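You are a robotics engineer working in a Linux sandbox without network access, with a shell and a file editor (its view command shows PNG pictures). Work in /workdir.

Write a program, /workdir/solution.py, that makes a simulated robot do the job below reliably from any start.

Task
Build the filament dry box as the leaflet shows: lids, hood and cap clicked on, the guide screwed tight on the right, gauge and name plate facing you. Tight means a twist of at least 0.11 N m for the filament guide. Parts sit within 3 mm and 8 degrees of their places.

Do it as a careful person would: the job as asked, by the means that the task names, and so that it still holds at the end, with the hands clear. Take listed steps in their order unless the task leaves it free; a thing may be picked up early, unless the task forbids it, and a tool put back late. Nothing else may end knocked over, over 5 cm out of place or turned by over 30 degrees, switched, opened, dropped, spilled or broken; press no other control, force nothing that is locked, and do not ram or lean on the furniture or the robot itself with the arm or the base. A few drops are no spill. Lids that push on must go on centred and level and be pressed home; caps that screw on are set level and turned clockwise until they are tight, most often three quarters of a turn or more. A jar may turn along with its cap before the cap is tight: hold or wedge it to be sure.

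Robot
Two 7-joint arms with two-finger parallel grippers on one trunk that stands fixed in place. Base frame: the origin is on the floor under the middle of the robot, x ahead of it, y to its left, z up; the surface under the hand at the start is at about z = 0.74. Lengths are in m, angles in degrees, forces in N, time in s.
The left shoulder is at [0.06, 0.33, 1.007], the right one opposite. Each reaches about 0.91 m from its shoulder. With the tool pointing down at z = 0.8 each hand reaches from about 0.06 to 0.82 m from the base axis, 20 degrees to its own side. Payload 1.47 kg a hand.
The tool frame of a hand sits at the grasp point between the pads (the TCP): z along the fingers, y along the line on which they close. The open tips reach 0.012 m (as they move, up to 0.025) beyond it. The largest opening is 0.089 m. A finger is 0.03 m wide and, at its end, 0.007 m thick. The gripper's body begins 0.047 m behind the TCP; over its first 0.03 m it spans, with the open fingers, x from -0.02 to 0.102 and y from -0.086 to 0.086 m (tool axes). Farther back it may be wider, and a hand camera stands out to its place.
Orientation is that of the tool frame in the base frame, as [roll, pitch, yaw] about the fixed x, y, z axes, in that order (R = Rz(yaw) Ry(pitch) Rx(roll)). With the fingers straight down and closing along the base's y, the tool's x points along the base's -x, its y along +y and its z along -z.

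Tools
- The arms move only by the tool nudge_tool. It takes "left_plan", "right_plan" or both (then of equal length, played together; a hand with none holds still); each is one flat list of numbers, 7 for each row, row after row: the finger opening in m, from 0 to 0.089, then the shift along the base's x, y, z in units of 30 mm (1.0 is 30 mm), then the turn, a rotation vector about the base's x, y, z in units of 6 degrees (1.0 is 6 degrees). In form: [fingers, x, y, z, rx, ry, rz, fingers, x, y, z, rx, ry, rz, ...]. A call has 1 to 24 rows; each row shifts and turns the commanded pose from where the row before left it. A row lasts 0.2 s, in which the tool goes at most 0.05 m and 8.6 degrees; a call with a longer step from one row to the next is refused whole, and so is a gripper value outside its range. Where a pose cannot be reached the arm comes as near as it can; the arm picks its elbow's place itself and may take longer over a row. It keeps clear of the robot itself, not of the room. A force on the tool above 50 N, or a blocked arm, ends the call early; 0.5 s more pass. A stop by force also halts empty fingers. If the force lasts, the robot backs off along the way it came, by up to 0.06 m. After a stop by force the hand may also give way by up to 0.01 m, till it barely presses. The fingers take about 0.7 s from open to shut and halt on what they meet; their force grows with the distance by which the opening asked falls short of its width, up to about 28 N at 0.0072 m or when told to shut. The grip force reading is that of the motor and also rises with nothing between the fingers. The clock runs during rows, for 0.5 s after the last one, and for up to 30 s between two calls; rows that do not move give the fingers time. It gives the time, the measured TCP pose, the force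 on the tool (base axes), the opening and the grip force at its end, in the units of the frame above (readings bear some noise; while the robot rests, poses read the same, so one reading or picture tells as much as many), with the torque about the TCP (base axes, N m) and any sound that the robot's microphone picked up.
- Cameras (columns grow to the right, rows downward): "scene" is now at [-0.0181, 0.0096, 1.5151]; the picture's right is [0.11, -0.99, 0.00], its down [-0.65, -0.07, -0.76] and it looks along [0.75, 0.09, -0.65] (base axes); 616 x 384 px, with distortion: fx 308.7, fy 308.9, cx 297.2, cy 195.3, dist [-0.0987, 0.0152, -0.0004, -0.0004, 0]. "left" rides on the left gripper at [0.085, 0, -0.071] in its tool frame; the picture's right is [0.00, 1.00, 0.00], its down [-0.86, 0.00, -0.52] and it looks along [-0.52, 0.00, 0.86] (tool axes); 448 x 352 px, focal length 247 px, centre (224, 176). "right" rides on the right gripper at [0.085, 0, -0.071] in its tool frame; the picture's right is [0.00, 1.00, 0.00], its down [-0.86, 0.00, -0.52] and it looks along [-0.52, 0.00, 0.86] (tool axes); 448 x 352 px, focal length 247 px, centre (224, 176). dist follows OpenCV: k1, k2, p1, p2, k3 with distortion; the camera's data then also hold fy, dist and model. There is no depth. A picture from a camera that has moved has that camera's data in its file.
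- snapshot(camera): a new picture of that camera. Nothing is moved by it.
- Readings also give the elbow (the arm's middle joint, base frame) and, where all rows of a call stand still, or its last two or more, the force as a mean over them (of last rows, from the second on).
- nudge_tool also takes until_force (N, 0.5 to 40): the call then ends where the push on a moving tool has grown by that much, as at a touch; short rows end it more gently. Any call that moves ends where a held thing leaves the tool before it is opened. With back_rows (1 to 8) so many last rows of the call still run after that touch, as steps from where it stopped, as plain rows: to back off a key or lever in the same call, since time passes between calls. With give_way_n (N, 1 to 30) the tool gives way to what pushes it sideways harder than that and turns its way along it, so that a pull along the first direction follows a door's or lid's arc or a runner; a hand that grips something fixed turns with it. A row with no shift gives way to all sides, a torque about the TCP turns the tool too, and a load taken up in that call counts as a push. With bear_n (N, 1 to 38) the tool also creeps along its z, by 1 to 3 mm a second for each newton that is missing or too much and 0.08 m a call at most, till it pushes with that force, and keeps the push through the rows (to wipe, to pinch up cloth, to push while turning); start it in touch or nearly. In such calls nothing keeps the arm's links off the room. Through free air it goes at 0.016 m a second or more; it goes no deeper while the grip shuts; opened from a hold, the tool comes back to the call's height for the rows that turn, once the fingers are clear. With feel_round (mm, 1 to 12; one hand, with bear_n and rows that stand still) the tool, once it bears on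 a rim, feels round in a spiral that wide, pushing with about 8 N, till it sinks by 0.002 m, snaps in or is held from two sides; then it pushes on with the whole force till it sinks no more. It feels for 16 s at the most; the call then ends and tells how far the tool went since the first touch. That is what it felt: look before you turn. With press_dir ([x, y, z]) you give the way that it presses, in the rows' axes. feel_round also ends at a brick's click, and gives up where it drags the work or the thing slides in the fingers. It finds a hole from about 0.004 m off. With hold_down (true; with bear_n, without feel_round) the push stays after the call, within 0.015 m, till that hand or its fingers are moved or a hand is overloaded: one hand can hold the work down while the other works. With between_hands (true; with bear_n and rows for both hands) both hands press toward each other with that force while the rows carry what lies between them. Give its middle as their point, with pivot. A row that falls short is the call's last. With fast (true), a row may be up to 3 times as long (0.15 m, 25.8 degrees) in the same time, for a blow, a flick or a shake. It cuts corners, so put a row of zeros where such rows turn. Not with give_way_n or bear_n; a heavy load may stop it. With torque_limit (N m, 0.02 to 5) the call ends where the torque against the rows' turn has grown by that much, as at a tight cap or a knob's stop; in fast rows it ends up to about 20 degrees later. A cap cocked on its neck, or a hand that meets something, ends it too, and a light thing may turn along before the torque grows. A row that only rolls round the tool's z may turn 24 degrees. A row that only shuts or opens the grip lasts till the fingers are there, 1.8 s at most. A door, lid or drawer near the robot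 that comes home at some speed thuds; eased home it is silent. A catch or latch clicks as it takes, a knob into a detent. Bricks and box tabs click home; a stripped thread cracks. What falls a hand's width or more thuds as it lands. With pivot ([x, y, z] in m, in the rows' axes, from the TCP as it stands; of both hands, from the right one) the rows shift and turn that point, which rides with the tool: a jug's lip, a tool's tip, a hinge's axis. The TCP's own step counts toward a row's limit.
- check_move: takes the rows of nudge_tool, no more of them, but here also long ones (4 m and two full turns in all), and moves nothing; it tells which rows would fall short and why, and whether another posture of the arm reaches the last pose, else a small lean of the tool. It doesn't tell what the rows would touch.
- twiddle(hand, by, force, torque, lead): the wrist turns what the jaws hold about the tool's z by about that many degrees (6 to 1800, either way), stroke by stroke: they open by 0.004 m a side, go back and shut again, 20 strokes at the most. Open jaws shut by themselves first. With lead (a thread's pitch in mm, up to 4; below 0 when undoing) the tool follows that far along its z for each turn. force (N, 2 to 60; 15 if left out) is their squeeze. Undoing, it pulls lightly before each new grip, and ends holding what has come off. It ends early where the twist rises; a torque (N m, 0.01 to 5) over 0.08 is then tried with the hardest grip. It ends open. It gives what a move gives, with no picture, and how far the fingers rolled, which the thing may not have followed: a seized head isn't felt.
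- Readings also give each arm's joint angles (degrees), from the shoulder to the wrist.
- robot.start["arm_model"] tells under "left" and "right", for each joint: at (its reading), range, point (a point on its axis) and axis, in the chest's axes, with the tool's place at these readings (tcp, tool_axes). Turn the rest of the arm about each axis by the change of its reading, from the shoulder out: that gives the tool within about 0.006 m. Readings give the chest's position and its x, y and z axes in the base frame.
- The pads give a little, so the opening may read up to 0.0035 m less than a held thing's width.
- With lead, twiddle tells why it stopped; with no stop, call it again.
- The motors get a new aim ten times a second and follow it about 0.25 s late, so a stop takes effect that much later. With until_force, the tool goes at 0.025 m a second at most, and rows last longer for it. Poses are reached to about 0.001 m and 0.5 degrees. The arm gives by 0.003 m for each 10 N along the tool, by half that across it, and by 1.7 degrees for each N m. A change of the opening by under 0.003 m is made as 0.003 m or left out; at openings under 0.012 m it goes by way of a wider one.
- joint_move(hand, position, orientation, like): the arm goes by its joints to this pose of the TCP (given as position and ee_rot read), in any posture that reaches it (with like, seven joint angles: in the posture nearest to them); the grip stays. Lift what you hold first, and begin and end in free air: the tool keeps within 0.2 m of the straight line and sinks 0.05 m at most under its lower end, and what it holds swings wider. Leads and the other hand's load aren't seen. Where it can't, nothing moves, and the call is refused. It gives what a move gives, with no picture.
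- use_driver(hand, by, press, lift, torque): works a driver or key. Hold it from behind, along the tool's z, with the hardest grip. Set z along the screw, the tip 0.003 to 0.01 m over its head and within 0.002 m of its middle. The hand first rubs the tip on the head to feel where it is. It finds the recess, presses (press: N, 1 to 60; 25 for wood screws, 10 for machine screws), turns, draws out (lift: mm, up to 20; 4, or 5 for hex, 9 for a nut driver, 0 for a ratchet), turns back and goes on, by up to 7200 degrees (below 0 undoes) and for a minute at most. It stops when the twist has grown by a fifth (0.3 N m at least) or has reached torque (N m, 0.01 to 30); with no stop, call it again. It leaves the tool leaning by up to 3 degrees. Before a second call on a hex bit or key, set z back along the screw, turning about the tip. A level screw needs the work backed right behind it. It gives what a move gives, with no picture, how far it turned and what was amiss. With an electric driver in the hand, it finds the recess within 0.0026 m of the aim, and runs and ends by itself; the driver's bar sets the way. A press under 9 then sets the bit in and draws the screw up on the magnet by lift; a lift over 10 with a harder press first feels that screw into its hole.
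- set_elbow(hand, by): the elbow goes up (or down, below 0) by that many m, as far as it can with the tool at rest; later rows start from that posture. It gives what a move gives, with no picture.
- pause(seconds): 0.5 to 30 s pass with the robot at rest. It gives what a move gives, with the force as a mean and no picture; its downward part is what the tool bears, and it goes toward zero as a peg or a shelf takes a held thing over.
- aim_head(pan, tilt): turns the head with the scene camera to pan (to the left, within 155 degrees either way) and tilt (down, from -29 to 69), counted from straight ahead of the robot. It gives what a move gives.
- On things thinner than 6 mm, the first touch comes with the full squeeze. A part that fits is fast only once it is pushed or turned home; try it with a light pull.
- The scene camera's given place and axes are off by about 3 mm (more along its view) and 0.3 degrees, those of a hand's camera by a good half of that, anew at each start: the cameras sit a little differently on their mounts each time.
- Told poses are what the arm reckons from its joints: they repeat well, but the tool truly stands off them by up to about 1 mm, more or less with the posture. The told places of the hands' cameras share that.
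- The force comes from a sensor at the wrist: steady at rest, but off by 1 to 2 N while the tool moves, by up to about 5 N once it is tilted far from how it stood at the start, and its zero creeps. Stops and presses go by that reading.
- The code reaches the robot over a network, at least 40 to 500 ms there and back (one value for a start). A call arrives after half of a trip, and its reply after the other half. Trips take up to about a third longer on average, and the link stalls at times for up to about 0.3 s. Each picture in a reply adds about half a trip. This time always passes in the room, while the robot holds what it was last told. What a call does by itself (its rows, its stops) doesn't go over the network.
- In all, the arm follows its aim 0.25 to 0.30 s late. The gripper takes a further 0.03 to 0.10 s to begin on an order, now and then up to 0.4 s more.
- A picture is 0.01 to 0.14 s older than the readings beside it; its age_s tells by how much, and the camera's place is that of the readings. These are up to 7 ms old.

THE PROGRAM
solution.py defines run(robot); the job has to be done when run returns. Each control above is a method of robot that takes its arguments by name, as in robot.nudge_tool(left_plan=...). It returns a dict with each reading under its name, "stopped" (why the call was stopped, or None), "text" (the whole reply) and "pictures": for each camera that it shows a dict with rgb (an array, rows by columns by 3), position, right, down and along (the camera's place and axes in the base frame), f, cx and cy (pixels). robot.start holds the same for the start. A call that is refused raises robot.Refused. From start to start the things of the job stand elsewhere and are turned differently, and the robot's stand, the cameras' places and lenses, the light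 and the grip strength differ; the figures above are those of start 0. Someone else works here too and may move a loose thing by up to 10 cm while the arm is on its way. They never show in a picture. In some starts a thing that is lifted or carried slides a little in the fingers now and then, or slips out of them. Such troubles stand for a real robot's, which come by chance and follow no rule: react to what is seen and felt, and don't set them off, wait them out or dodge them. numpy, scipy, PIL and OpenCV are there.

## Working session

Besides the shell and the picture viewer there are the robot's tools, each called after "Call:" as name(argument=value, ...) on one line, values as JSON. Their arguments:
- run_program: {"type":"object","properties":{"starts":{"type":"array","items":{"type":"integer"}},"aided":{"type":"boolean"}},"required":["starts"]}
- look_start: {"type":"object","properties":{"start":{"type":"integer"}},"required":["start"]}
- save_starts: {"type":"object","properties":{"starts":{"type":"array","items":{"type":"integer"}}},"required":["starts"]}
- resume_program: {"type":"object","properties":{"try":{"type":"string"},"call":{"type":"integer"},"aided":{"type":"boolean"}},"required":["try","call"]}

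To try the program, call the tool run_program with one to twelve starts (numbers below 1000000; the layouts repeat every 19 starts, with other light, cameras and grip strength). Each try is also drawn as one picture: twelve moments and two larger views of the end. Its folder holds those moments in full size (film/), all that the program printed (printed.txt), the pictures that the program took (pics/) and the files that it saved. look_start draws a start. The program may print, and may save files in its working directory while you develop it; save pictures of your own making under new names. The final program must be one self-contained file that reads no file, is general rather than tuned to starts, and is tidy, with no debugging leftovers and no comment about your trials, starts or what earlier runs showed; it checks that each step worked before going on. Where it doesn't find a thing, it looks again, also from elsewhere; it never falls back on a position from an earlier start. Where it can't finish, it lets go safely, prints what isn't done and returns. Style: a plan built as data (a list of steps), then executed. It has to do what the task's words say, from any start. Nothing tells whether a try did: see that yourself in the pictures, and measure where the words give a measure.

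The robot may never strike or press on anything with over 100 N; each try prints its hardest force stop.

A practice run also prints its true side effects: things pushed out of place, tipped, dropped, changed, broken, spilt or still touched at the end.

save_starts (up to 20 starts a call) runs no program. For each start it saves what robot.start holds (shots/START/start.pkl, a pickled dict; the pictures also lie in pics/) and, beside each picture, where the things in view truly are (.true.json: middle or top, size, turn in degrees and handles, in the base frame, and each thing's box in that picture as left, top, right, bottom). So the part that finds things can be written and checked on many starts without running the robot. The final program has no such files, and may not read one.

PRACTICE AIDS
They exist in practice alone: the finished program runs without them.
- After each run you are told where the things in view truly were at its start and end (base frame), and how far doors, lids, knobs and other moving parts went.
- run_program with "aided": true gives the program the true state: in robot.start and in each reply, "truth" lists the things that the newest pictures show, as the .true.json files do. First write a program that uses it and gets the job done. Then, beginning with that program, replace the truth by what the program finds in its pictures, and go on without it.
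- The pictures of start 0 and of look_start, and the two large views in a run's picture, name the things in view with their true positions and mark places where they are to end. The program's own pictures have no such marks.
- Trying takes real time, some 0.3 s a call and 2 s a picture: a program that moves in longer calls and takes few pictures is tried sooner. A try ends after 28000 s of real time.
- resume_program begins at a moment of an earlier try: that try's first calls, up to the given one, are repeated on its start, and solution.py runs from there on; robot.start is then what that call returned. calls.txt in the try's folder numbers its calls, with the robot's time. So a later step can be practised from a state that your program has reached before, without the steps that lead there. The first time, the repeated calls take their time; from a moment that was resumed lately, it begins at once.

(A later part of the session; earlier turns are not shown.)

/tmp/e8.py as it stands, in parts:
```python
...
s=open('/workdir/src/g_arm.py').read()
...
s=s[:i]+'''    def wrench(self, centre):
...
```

Call:
run_program(starts=[173,174,175,176,177,178,179,180,181,182])

```text
start 173: the program ran to its end; ended at 1261 s after 702 calls; force stops 0; side effects: none; picture: runs/048_start173/film.png
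truly, at the start (base frame, m): spool roller middle [0.568, 0.117, 0.763], turned -111.0 degrees; spool roller middle [0.542, 0.052, 0.763], turned -111.0 degrees; silica gel pot middle [0.659, -0.101, 0.76], turned 151.0 degrees; silica gel pot middle [0.623, 0.506, 0.76], turned 158.0 degrees; silica gel pot middle [0.714, 0.365, 0.76], turned -105.0 degrees; humidity gauge middle [0.59, -0.031, 0.756], turned 99.0 degrees; name plate middle [0.477, -0.073, 0.752], turned 125.0 degrees; sample spool middle [0.843, 0.171, 0.806], turned -55.0 degrees; gel pot lid middle [0.684, 0.23, 0.745], turned 137.0 degrees; gel pot lid middle [0.617, 0.289, 0.745], turned -41.0 degrees; gel pot lid middle [0.539, 0.265, 0.745], turned 110.0 degrees; clear hood middle [0.677, -0.268, 0.789], turned -64.0 degrees; filament guide middle [0.514, -0.26, 0.755], turned 11.0 degrees; dust cap middle [0.516, -0.33, 0.748], turned 35.0 degrees; roller holder middle [0.555, 0.085, 0.751], turned -111.0 degrees; dry box foot middle [0.7, 0.05, 0.756], turned -90.0 degrees
truly, at the end (base frame, m): spool roller middle [0.709, 0.083, 0.767], turned -90.0 degrees; spool roller middle [0.709, 0.014, 0.767], turned -90.0 degrees; silica gel pot middle [0.731, -0.028, 0.77], turned 151.0 degrees; silica gel pot middle [0.687, 0.126, 0.77], turned 129.0 degrees; humidity gauge middle [0.684, -0.026, 0.766], turned -90.0 degrees; name plate middle [0.644, 0.049, 0.762], turned -90.0 degrees; sample spool middle [0.709, 0.049, 0.827], turned -90.0 degrees; gel pot lid middle [0.731, 0.126, 0.79], turned 134.0 degrees; gel pot lid middle [0.731, -0.028, 0.79], turned -69.0 degrees; gel pot lid middle [0.687, 0.126, 0.79], turned 110.0 degrees; clear hood middle [0.709, 0.049, 0.836], turned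 -90.0 degrees; filament guide middle [0.709, -0.023, 0.917], turned 42.0 degrees; dust cap middle [0.709, -0.023, 0.932], turned 67.0 degrees
the lid clicked
the lid clicked
the lid clicked
the left arm was stopped in row 5 (left hand): the held thing left the tool; the commanded pose is now the measured one; looking again
the hood clicked
the guide is tight at 0.41 N m
the cap clicked

start 174: the program ran to its end; ended at 1221 s after 679 calls; force stops 0; side effects: none; picture: runs/048_start174/film.png
truly, at the start (base frame, m): spool roller middle [0.619, 0.083, 0.763], turned -96.0 degrees; spool roller middle [0.612, 0.013, 0.763], turned -96.0 degrees; silica gel pot middle [0.693, 0.389, 0.76], turned 37.0 degrees; silica gel pot middle [0.571, 0.263, 0.76], turned 90.0 degrees; silica gel pot middle [0.914, 0.306, 0.76], turned -177.0 degrees; humidity gauge middle [0.726, -0.101, 0.756], turned -1.0 degrees; name plate middle [0.549, -0.077, 0.752], turned -45.0 degrees; sample spool middle [0.741, 0.252, 0.806], turned -111.0 degrees; gel pot lid middle [0.6, 0.196, 0.745], turned 40.0 degrees; gel pot lid middle [0.655, 0.287, 0.745], turned 107.0 degrees; gel pot lid middle [0.601, 0.353, 0.745], turned -141.0 degrees; clear hood middle [0.762, -0.288, 0.789], turned -21.0 degrees; filament guide middle [0.603, -0.152, 0.755], turned -41.0 degrees; dust cap middle [0.559, -0.221, 0.748], turned 19.0 degrees; roller holder middle [0.615, 0.049, 0.751], turned -96.0 degrees; dry box foot middle [0.75, 0.05, 0.756], turned -90.0 degrees
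truly, at the end (base frame, m): spool roller middle [0.761, 0.078, 0.767], turned -89.0 degrees; spool roller middle [0.762, 0.009, 0.767], turned -89.0 degrees; silica gel pot middle [0.738, 0.12, 0.77], turned 37.0 degrees; silica gel pot middle [0.784, -0.033, 0.77], turned 62.0 degrees; humidity gauge middle [0.735, -0.032, 0.766], turned -90.0 degrees; name plate middle [0.695, 0.043, 0.762], turned -89.0 degrees; sample spool middle [0.76, 0.044, 0.827], turned 91.0 degrees; gel pot lid middle [0.782, 0.121, 0.79], turned 40.0 degrees; gel pot lid middle [0.784, -0.033, 0.79], turned 47.0 degrees; gel pot lid middle [0.738, 0.12, 0.79], turned -156.0 degrees; clear hood middle [0.761, 0.044, 0.836], turned -89.0 degrees; filament guide middle [0.762, -0.028, 0.917], turned -25.0 degrees; dust cap middle [0.762, -0.028, 0.932], turned 34.0 degrees
the lid clicked
the lid clicked
the lid clicked
the hood clicked
the guide is tight at 0.30 N m
the cap clicked

start 175: the program ran to its end; ended at 1181 s after 659 calls; force stops 0; side effects: none; picture: runs/048_start175/film.png
truly, at the start (base frame, m): spool roller middle [0.578, 0.064, 0.763], turned -85.0 degrees; spool roller middle [0.584, -0.006, 0.763], turned -85.0 degrees; silica gel pot middle [0.538, 0.418, 0.76], turned -99.0 degrees; silica gel pot middle [0.619, 0.221, 0.76], turned 151.0 degrees; silica gel pot middle [0.67, 0.41, 0.76], turned -34.0 degrees; humidity gauge middle [0.556, -0.156, 0.756], turned 151.0 degrees; name plate middle [0.623, -0.271, 0.752], turned -41.0 degrees; sample spool middle [0.851, 0.268, 0.806], turned -109.0 degrees; gel pot lid middle [0.76, 0.199, 0.745], turned -100.0 degrees; gel pot lid middle [0.671, 0.279, 0.745], turned 127.0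 degrees; gel pot lid middle [0.739, 0.288, 0.745], turned 52.0 degrees; clear hood middle [0.781, -0.295, 0.789], turned -110.0 degrees; filament guide middle [0.587, -0.34, 0.755], turned 93.0 degrees; dust cap middle [0.6, -0.206, 0.748], turned -142.0 degrees; roller holder middle [0.581, 0.029, 0.751], turned -85.0 degrees
truly, at the end (base frame, m): spool roller middle [0.758, 0.014, 0.767], turned -91.0 degrees; silica gel pot middle [0.738, 0.126, 0.77], turned -130.0 degrees; silica gel pot middle [0.78, -0.028, 0.77], turned -94.0 degrees; humidity gauge middle [0.732, -0.026, 0.766], turned -91.0 degrees; name plate middle [0.693, 0.05, 0.762], turned -91.0 degrees; sample spool middle [0.759, 0.049, 0.827], turned -91.0 degrees; gel pot lid middle [0.782, 0.125, 0.79], turned -101.0 degrees; gel pot lid middle [0.738, 0.126, 0.79], turned 110.0 degrees; gel pot lid middle [0.78, -0.028, 0.79], turned 23.0 degrees; clear hood middle [0.759, 0.049, 0.836], turned -91.0 degrees; filament guide middle [0.758, -0.023, 0.917], turned 153.0 degrees; dust cap middle [0.758, -0.023, 0.932], turned -128.0 degrees
the lid clicked
the lid clicked
the lid clicked
the hood clicked
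the guide is tight at 0.41 N m
the cap clicked

start 176: the program ran to its end; ended at 1242 s after 665 calls; force stops 0; side effects: none; picture: runs/048_start176/film.png
truly, at the start (base frame, m): spool roller middle [0.521, 0.168, 0.763], turned -108.0 degrees; spool roller middle [0.499, 0.101, 0.763], turned -108.0 degrees; silica gel pot middle [0.444, -0.058, 0.76], turned 143.0 degrees; silica gel pot middle [0.528, 0.411, 0.76], turned -72.0 degrees; silica gel pot middle [0.429, 0.324, 0.76], turned -158.0 degrees; humidity gauge middle [0.519, -0.044, 0.756], turned -174.0 degrees; name plate middle [0.581, -0.044, 0.752], turned 29.0 degrees; sample spool middle [0.798, 0.209, 0.806], turned -123.0 degrees; gel pot lid middle [0.58, 0.287, 0.745], turned -78.0 degrees; gel pot lid middle [0.493, 0.312, 0.745], turned 70.0 degrees; gel pot lid middle [0.496, 0.491, 0.745], turned -166.0 degrees; clear hood middle [0.638, -0.167, 0.789], turned -175.0 degrees; filament guide middle [0.47, -0.227, 0.755], turned -47.0 degrees; dust cap middle [0.707, -0.303, 0.748], turned -19.0 degrees; roller holder middle [0.51, 0.135, 0.751], turned -108.0 degrees; dry box foot middle [0.65, 0.1, 0.756], turned -90.0 degrees
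truly, at the end (base frame, m): spool roller middle [0.659, 0.134, 0.767], turned -90.0 degrees; spool roller middle [0.659, 0.065, 0.767], turned -90.0 degrees; silica gel pot middle [0.681, 0.022, 0.77], turned 159.0 degrees; silica gel pot middle [0.637, 0.177, 0.77], turned -173.0 degrees; humidity gauge middle [0.633, 0.024, 0.766], turned -90.0 degrees; name plate middle [0.593, 0.099, 0.762], turned -90.0 degrees; sample spool middle [0.658, 0.1, 0.828], turned -90.0 degrees; gel pot lid middle [0.681, 0.177, 0.79], turned -93.0 degrees; gel pot lid middle [0.681, 0.022, 0.79], turned 41.0 degrees; gel pot lid middle [0.637, 0.177, 0.79], turned 164.0 degrees; clear hood middle [0.659, 0.099, 0.836], turned -90.0 degrees; filament guide middle [0.659, 0.027, 0.917], turned -18.0 degrees; dust cap middle [0.659, 0.027, 0.932], turned 10.0 degrees
the lid clicked
the lid clicked
the lid clicked
the hood clicked
the guide is tight at 0.31 N m
the cap clicked

start 177: the program ran to its end; ended at 2180 s after 975 calls; force stops 0; side effects: none; picture: runs/048_start177/film.png
truly, at the start (base frame, m): spool roller middle [0.489, 0.006, 0.763], turned -96.0 degrees; spool roller middle [0.481, -0.063, 0.763], turned -96.0 degrees; silica gel pot middle [0.552, 0.265, 0.76], turned -161.0 degrees; silica gel pot middle [0.831, 0.059, 0.76], turned 22.0 degrees; silica gel pot middle [0.574, 0.11, 0.76], turned -20.0 degrees; humidity gauge middle [0.464, -0.172, 0.756], turned -168.0 degrees; name plate middle [0.51, -0.135, 0.752], turned 171.0 degrees; sample spool middle [0.662, 0.2, 0.806], turned -87.0 degrees; gel pot lid middle [0.517, 0.091, 0.745], turned 104.0 degrees; gel pot lid middle [0.579, 0.198, 0.745], turned -173.0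 degrees; gel pot lid middle [0.486, 0.296, 0.745], turned -152.0 degrees; clear hood middle [0.729, -0.308, 0.789], turned 159.0 degrees; filament guide middle [0.537, -0.191, 0.755], turned 107.0 degrees; dust cap middle [0.535, -0.274, 0.748], turned 13.0 degrees; roller holder middle [0.485, -0.028, 0.751], turned -96.0 degrees; spool holder middle [0.662, 0.2, 0.753], turned -87.0 degrees
truly, at the end (base frame, m): spool roller middle [0.66, -0.017, 0.767], turned -90.0 degrees; spool roller middle [0.659, -0.086, 0.767], turned -90.0 degrees; silica gel pot middle [0.637, 0.026, 0.77], turned -161.0 degrees; silica gel pot middle [0.681, -0.128, 0.77], turned -38.0 degrees; humidity gauge middle [0.634, -0.126, 0.766], turned -90.0 degrees; name plate middle [0.594, -0.051, 0.762], turned -91.0 degrees; sample spool middle [0.659, -0.051, 0.827], turned -90.0 degrees; gel pot lid middle [0.682, 0.025, 0.79], turned 89.0 degrees; gel pot lid middle [0.681, -0.128, 0.79], turned 144.0 degrees; gel pot lid middle [0.637, 0.026, 0.79], turned 177.0 degrees; clear hood middle [0.66, -0.051, 0.836], turned -90.0 degrees; filament guide middle [0.659, -0.123, 0.917], turned 122.0 degrees; dust cap middle [0.659, -0.123, 0.932], turned 28.0 degrees
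the pot is not where it was; looking again
the pot is not where it was; looking again
the pot is not where it was; looking again
the pot is not where it was; looking again
the pot does not stay in one place; looking again
the lid clicked
the lid clicked
the lid clicked
the left arm was stopped in row 5 (left hand): the held thing left the tool; the commanded pose is now the measured one; looking again
the hood clicked
the guide is tight at 0.36 N m
the cap clicked

start 178: the program ran to its end; ended at 1375 s after 786 calls; force stops 0; side effects: none; picture: runs/048_start178/film.png
truly, at the start (base frame, m): spool roller middle [0.483, 0.143, 0.763], turned -91.0 degrees; spool roller middle [0.482, 0.073, 0.763], turned -91.0 degrees; silica gel pot middle [0.776, 0.271, 0.76], turned -129.0 degrees; silica gel pot middle [0.509, 0.223, 0.76], turned 172.0 degrees; silica gel pot middle [0.441, 0.284, 0.76], turned -94.0 degrees; humidity gauge middle [0.554, 0.06, 0.756], turned -104.0 degrees; name plate middle [0.572, -0.11, 0.752], turned 125.0 degrees; sample spool middle [0.695, 0.346, 0.806], turned -109.0 degrees; gel pot lid middle [0.613, 0.31, 0.745], turned -98.0 degrees; gel pot lid middle [0.601, 0.377, 0.745], turned -140.0 degrees; gel pot lid middle [0.593, 0.493, 0.745], turned -4.0 degrees; clear hood middle [0.706, -0.145, 0.789], turned -94.0 degrees; filament guide middle [0.571, -0.046, 0.755], turned 104.0 degrees; dust cap middle [0.518, -0.127, 0.748], turned -39.0 degrees; spool holder middle [0.695, 0.346, 0.753], turned -109.0 degrees; roller holder middle [0.483, 0.109, 0.751], turned -91.0 degrees
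truly, at the end (base frame, m): spool roller middle [0.659, 0.065, 0.767], turned -90.0 degrees; silica gel pot middle [0.681, 0.023, 0.77], turned 127.0 degrees; silica gel pot middle [0.637, 0.177, 0.77], turned -111.0 degrees; humidity gauge middle [0.634, 0.024, 0.766], turned -90.0 degrees; name plate middle [0.593, 0.1, 0.762], turned -90.0 degrees; sample spool middle [0.66, 0.099, 0.827], turned -90.0 degrees; gel pot lid middle [0.681, 0.176, 0.79], turned -112.0 degrees; gel pot lid middle [0.681, 0.023, 0.79], turned 160.0 degrees; gel pot lid middle [0.637, 0.177, 0.79], turned -34.0 degrees; clear hood middle [0.659, 0.099, 0.836], turned -90.0 degrees; filament guide middle [0.659, 0.027, 0.917], turned 103.0 degrees; dust cap middle [0.659, 0.027, 0.932], turned -24.0 degrees
the lid clicked
the lid clicked
the lid clicked
the name plate does not go into its place; looking again
the hood clicked
the guide is tight at 0.33 N m
the cap clicked

start 179: the program ran to its end; ended at 1286 s after 672 calls; force stops 0; side effects: none; picture: runs/048_start179/film.png
truly, at the start (base frame, m): spool roller middle [0.487, 0.139, 0.763], turned -83.0 degrees; spool roller middle [0.495, 0.07, 0.763], turned -83.0 degrees; silica gel pot middle [0.609, 0.344, 0.76], turned 105.0 degrees; silica gel pot middle [0.501, 0.409, 0.76], turned -175.0 degrees; humidity gauge middle [0.443, -0.008, 0.756], turned 153.0 degrees; name plate middle [0.471, -0.06, 0.752], turned 138.0 degrees; sample spool middle [0.685, 0.348, 0.806], turned -89.0 degrees; gel pot lid middle [0.5, 0.278, 0.745], turned -33.0 degrees; gel pot lid middle [0.556, 0.363, 0.745], turned -169.0 degrees; gel pot lid middle [0.6, 0.484, 0.745], turned 34.0 degrees;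 clear hood middle [0.71, -0.179, 0.789], turned 180.0 degrees; filament guide middle [0.493, -0.119, 0.755], turned -67.0 degrees; dust cap middle [0.519, -0.206, 0.748], turned -107.0 degrees; roller holder middle [0.491, 0.105, 0.751], turned -83.0 degrees; spool holder middle [0.685, 0.348, 0.753], turned -89.0 degrees; dry box foot middle [0.65, 0.1, 0.756], turned -90.0 degrees
truly, at the end (base frame, m): silica gel pot middle [0.681, 0.022, 0.77], turned 139.0 degrees; silica gel pot middle [0.638, 0.177, 0.77], turned 105.0 degrees; humidity gauge middle [0.633, 0.024, 0.766], turned -90.0 degrees; name plate middle [0.594, 0.1, 0.762], turned -91.0 degrees; sample spool middle [0.66, 0.1, 0.827], turned -90.0 degrees; gel pot lid middle [0.681, 0.176, 0.79], turned -48.0 degrees; gel pot lid middle [0.681, 0.022, 0.79], turned 160.0 degrees; gel pot lid middle [0.638, 0.177, 0.79], turned 33.0 degrees; clear hood middle [0.659, 0.099, 0.836], turned -90.0 degrees; filament guide middle [0.659, 0.027, 0.917], turned -52.0 degrees; dust cap middle [0.659, 0.027, 0.932], turned -92.0 degrees
the lid clicked
the lid clicked
the lid clicked
the hood clicked
the guide is tight at 0.28 N m
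the cap clicked

start 180: the program ran to its end; ended at 1508 s after 801 calls; force stops 0; side effects: none; picture: runs/048_start180/film.png
truly, at the start (base frame, m): spool roller middle [0.486, 0.006, 0.763], turned -87.0 degrees; spool roller middle [0.49, -0.064, 0.763], turned -87.0 degrees; silica gel pot middle [0.6, -0.127, 0.76], turned 174.0 degrees; silica gel pot middle [0.537, 0.157, 0.76], turned -5.0 degrees; humidity gauge middle [0.497, -0.126, 0.756], turned 38.0 degrees; name plate middle [0.558, -0.196, 0.752], turned -10.0 degrees; sample spool middle [0.657, 0.248, 0.806], turned -89.0 degrees; gel pot lid middle [0.471, 0.175, 0.745], turned -141.0 degrees; gel pot lid middle [0.547, 0.308, 0.745], turned 88.0 degrees; gel pot lid middle [0.598, 0.469, 0.745], turned -71.0 degrees; clear hood middle [0.73, -0.185, 0.789], turned 92.0 degrees; filament guide middle [0.559, -0.277, 0.755], turned -101.0 degrees; dust cap middle [0.66, -0.346, 0.748], turned -36.0 degrees; spool holder middle [0.657, 0.248, 0.753], turned -89.0 degrees; dry box foot middle [0.65, 0.05, 0.756], turned -90.0 degrees; roller holder middle [0.488, -0.029, 0.751], turned -87.0 degrees
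truly, at the end (base frame, m): spool roller middle [0.659, 0.083, 0.767], turned -90.0 degrees; spool roller middle [0.659, 0.014, 0.767], turned -90.0 degrees; silica gel pot middle [0.68, -0.029, 0.77], turned 174.0 degrees; silica gel pot middle [0.637, 0.126, 0.77], turned 81.0 degrees; humidity gauge middle [0.633, -0.026, 0.766], turned -91.0 degrees; name plate middle [0.594, 0.049, 0.762], turned -91.0 degrees; sample spool middle [0.659, 0.049, 0.827], turned -90.0 degrees; gel pot lid middle [0.682, 0.125, 0.79], turned -158.0 degrees; gel pot lid middle [0.68, -0.029, 0.79], turned 58.0 degrees; gel pot lid middle [0.637, 0.126, 0.79], turned -132.0 degrees; clear hood middle [0.659, 0.048, 0.836], turned -90.0 degrees; filament guide middle [0.659, -0.024, 0.917], turned -81.0 degrees; dust cap middle [0.659, -0.024, 0.932], turned -6.0 degrees
the pot is not where it was; looking again
the lid clicked
the lid clicked
the lid clicked
the right arm was stopped in row 16 (right hand): the held thing left the tool; the commanded pose is now the measured one; looking again
the hood clicked
the guide is tight at 0.33 N m
the cap clicked

start 181: the program ran to its end; ended at 1965 s after 857 calls; force stops 0; side effects: drybox spool on the floor; picture: runs/048_start181/film.png
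truly, at the start (base frame, m): spool roller middle [0.557, 0.01, 0.763], turned -84.0 degrees; spool roller middle [0.565, -0.06, 0.763], turned -84.0 degrees; silica gel pot middle [0.626, 0.396, 0.76], turned 157.0 degrees; silica gel pot middle [0.521, 0.2, 0.76], turned 170.0 degrees; silica gel pot middle [0.755, 0.176, 0.76], turned -165.0 degrees; humidity gauge middle [0.601, -0.175, 0.756], turned -96.0 degrees; name plate middle [0.523, -0.204, 0.752], turned -16.0 degrees; sample spool middle [0.839, 0.154, 0.806], turned -103.0 degrees; gel pot lid middle [0.53, 0.141, 0.745], turned -122.0 degrees; gel pot lid middle [0.722, 0.278, 0.745], turned -122.0 degrees; gel pot lid middle [0.56, 0.353, 0.745], turned -86.0 degrees; clear hood middle [0.771, -0.325, 0.789], turned 140.0 degrees; filament guide middle [0.594, -0.282, 0.755], turned -1.0 degrees; dust cap middle [0.572, -0.391, 0.748], turned 100.0 degrees; roller holder middle [0.561, -0.024, 0.751], turned -84.0 degrees; dry box foot middle [0.7, 0.0, 0.756], turned -90.0 degrees
truly, at the end (base frame, m): spool roller middle [0.71, 0.034, 0.767], turned -90.0 degrees; spool roller middle [0.709, -0.035, 0.767], turned -90.0 degrees; silica gel pot middle [0.686, 0.077, 0.77], turned 125.0 degrees; silica gel pot middle [0.732, -0.078, 0.77], turned 141.0 degrees; silica gel pot middle [0.731, 0.077, 0.77], turned -166.0 degrees; humidity gauge middle [0.684, -0.075, 0.766], turned -89.0 degrees; name plate middle [0.643, 0.0, 0.762], turned -90.0 degrees; gel pot lid middle [0.732, -0.078, 0.79], turned -153.0 degrees; gel pot lid middle [0.731, 0.077, 0.79], turned -121.0 degrees; gel pot lid middle [0.686, 0.077, 0.79], turned -100.0 degrees; clear hood middle [0.771, -0.325, 0.789],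 turned 140.0 degrees; filament guide middle [0.594, -0.282, 0.755], turned -1.0 degrees; dust cap middle [0.572, -0.391, 0.748], turned 100.0 degrees
the foot is not where it was; looking again
the roller does not go into its place; looking again
the foot is not where it was; looking again
the lid does not go into its place; looking again
the lid clicked
the lid clicked
the lid clicked
the foot is not where it was; looking again
the foot is not where it was; looking again
the spool does not go into its place; looking again
no spool is to be seen; looking again
no spool is to be seen; looking again
no spool is to be seen; looking again
no spool is to be seen; looking again
not done: place the spool
not done: place the hood
not done: click the hood
not done: place the guide
not done: screw the guide
not done: place the cap
not done: click the cap

start 182: the program ran to its end; ended at 1353 s after 742 calls; force stops 0; side effects: none; picture: runs/048_start182/film.png
truly, at the start (base frame, m): spool roller middle [0.547, 0.027, 0.763], turned -100.0 degrees; spool roller middle [0.535, -0.042, 0.763], turned -100.0 degrees; silica gel pot middle [0.586, 0.25, 0.76], turned 18.0 degrees; silica gel pot middle [0.552, 0.193, 0.76], turned -69.0 degrees; silica gel pot middle [0.665, 0.259, 0.76], turned -65.0 degrees; humidity gauge middle [0.57, -0.182, 0.756], turned 30.0 degrees; name plate middle [0.528, -0.232, 0.752], turned 162.0 degrees; sample spool middle [0.77, 0.253, 0.806], turned -98.0 degrees; gel pot lid middle [0.636, 0.158, 0.745], turned -88.0 degrees; gel pot lid middle [0.505, 0.128, 0.745], turned -55.0 degrees; gel pot lid middle [0.532, 0.333, 0.745], turned 48.0 degrees; clear hood middle [0.765, -0.328, 0.789], turned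 56.0 degrees; filament guide middle [0.551, -0.284, 0.755], turned 41.0 degrees; dust cap middle [0.504, -0.428, 0.748], turned 111.0 degrees; roller holder middle [0.541, -0.007, 0.751], turned -100.0 degrees; dry box foot middle [0.7, 0.0, 0.756], turned -90.0 degrees
truly, at the end (base frame, m): spool roller middle [0.709, 0.033, 0.767], turned -91.0 degrees; spool roller middle [0.709, -0.036, 0.767], turned -91.0 degrees; silica gel pot middle [0.688, 0.076, 0.77], turned 18.0 degrees; silica gel pot middle [0.731, -0.078, 0.77], turned -100.0 degrees; humidity gauge middle [0.683, -0.076, 0.766], turned -90.0 degrees; name plate middle [0.643, -0.001, 0.762], turned -91.0 degrees; sample spool middle [0.709, -0.001, 0.827], turned -91.0 degrees; gel pot lid middle [0.732, 0.076, 0.79], turned -104.0 degrees; gel pot lid middle [0.731, -0.078, 0.79], turned -86.0 degrees; gel pot lid middle [0.688, 0.076, 0.79], turned 33.0 degrees; clear hood middle [0.709, -0.001, 0.836], turned -90.0 degrees; filament guide middle [0.709, -0.073, 0.917], turned 55.0 degrees; dust cap middle [0.709, -0.073, 0.932], turned 65.0 degrees
the lid is not where it was; looking again
the lid clicked
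the lid clicked
the lid clicked
the hood clicked
the guide is tight at 0.36 N m
the cap clicked
```

```bash
cd /workdir && cmp solution.py dev/clean_v3.py && echo same && cat > dev/cp.py <<'EOF'
import glob,cv2,numpy as np,sys,json
def picmap(r):
    r='/workdir/runs/'+r+'/'
    calls=[l.split() for l in open(r+'calls.txt')]; sn=[int(c[0]) for c in calls if c[3]=='snapshot']
    pics=[p for p in sorted(glob.glob(r+'pics/*.png'),key=lambda p:int(p.split('/')[-1].split('_')[0])) if '/000_' not in p]
    return dict(zip(sn,pics)),calls
def sheet(r,ns,cols=4,s=0.8,g=0.7,out='/tmp/s.png'):
    m,_=picmap(r); ims=[]
    for n in ns:
        im=cv2.imread(m[n]); im=cv2.resize((255*(im/255.)**g).astype(np.uint8),(int(448*s),int(352*s)),interpolation=cv2.INTER_AREA); cv2.putText(im,f'{n} '+m[n].split('_')[-1][0],(4,18),0,0.6,(0,255,255),2); ims.append(im)
    ims+=[0*ims[0]]*(-len(ims)%cols)
    cv2.imwrite(out,np.vstack([np.hstack(ims[i:i+cols]) for i in range(0,len(ims),cols)]))
EOF
python3 - <<'EOF'
exec(open('/workdir/dev/cp.py').read())
for r in ('048_start181','048_start177'):
    m,c=picmap(r); print(r,'scene at',[(n,c[n-1][1]) for n,p in m.items() if 'scene' in p])
m,c=picmap('048_start181'); print([n for n in m if n>440])
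EOF
```

```text
same
048_start181 scene at [(29, '53.7'), (75, '157.4'), (152, '340.2'), (217, '502.8'), (424, '962.0'), (648, '1442.4'), (680, '1529.5'), (778, '1751.0'), (805, '1825.1'), (832, '1898.5'), (857, '1964.5')]
048_start177 scene at [(29, '54.1'), (112, '230.8'), (165, '383.1'), (219, '537.3'), (271, '685.1'), (383, '967.3'), (589, '1391.7')]
[442, 446, 448, 461, 463, 481, 484, 488, 496, 498, 518, 521, 525, 535, 548, 550, 569, 574, 577, 581, 583, 590, 592, 594, 597, 601, 610, 614, 619, 623, 625, 627, 630, 633, 636, 638, 640, 643, 646, 648, 651, 655, 657, 659, 662, 665, 668, 670, 672, 675, 678, 680, 683, 687, 690, 694, 704, 706, 718, 729, 731, 737, 743, 755, 757, 759, 762, 764, 767, 769, 771, 774, 776, 778, 780, 782, 784, 787, 790, 793, 795, 797, 800, 803, 805, 807, 809, 811, 814, 817, 820, 822, 824, 827, 830, 832, 834, 836, 838, 841, 843, 846, 848, 850, 853, 855, 857]
```

View /workdir/runs/048_start181/film.png

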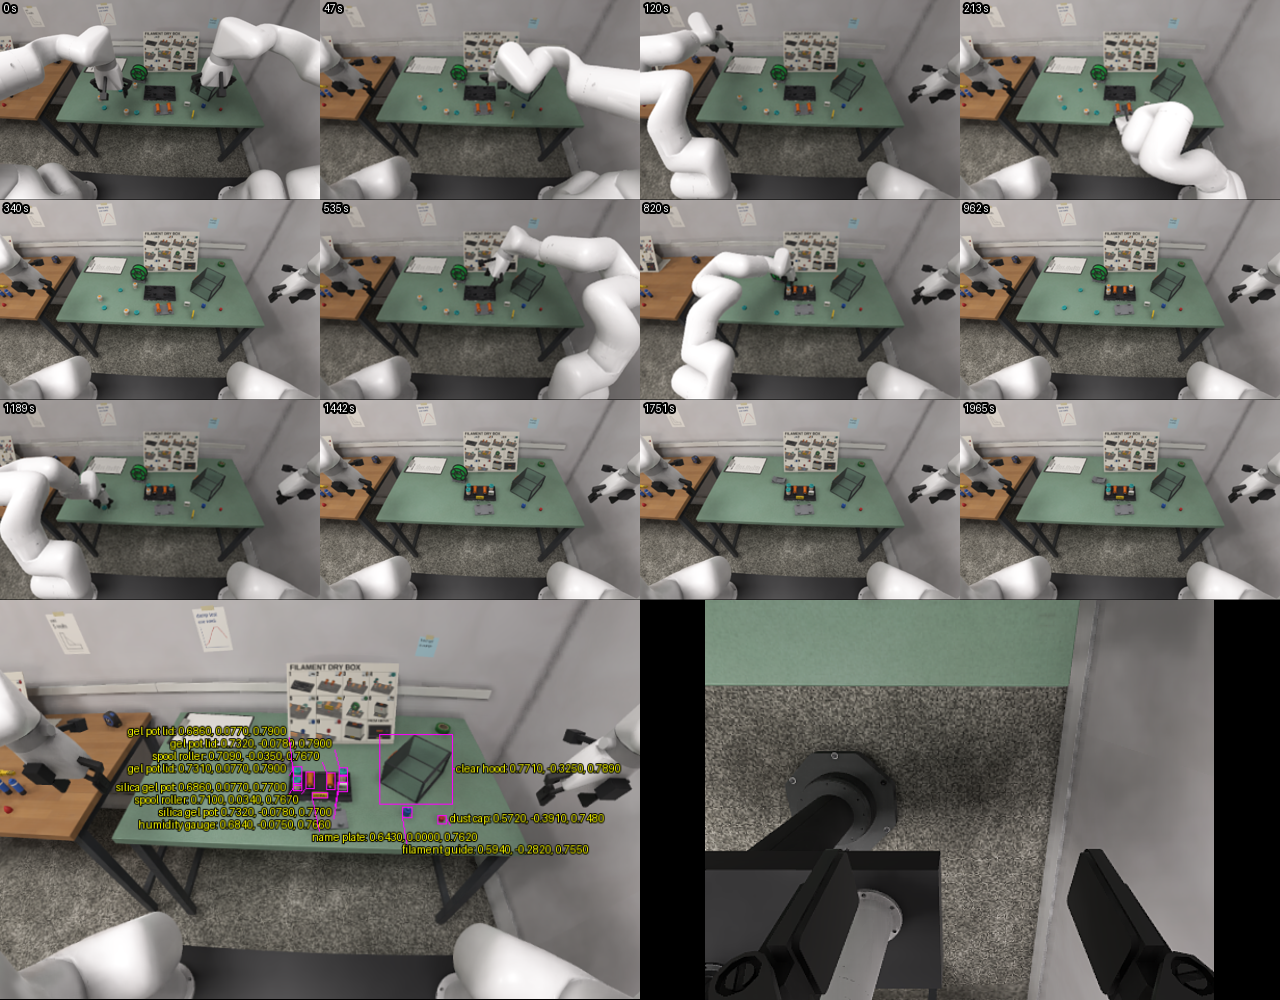

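```bash
cd /workdir; cmp solution.py dev/clean_v3.py && echo same; ls runs | tail -15; cat dev/cp.py; wc -l src/*
```

```text
same
045_start171
045_start172
046_start168
047_start165
047_start168
048_start173
048_start174
048_start175
048_start176
048_start177
048_start178
048_start179
048_start180
048_start181
048_start182
import glob,cv2,numpy as np,sys,json
def picmap(r):
    r='/workdir/runs/'+r+'/'
    calls=[l.split() for l in open(r+'calls.txt')]; sn=[int(c[0]) for c in calls if c[3]=='snapshot']
    pics=[p for p in sorted(glob.glob(r+'pics/*.png'),key=lambda p:int(p.split('/')[-1].split('_')[0])) if '/000_' not in p]
    return dict(zip(sn,pics)),calls
def sheet(r,ns,cols=4,s=0.8,g=0.7,out='/tmp/s.png'):
    m,_=picmap(r); ims=[]
    for n in ns:
        im=cv2.imread(m[n]); im=cv2.resize((255*(im/255.)**g).astype(np.uint8),(int(448*s),int(352*s)),interpolation=cv2.INTER_AREA); cv2.putText(im,f'{n} '+m[n].split('_')[-1][0],(4,18),0,0.6,(0,255,255),2); ims.append(im)
    ims+=[0*ims[0]]*(-len(ims)%cols)
    cv2.imwrite(out,np.vstack([np.hstack(ims[i:i+cols]) for i in range(0,len(ims),cols)]))
    98 src/a_geom.py
    78 src/b_kin.py
   157 src/c_shape.py
    45 src/d_models.py
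   206 src/d_parts.py
   172 src/e_view.py
   268 src/e_work.py
   246 src/f_plan.py
   190 src/g_arm.py
   618 src/j_job.py
    25 src/k_main.py
  2103 total
```

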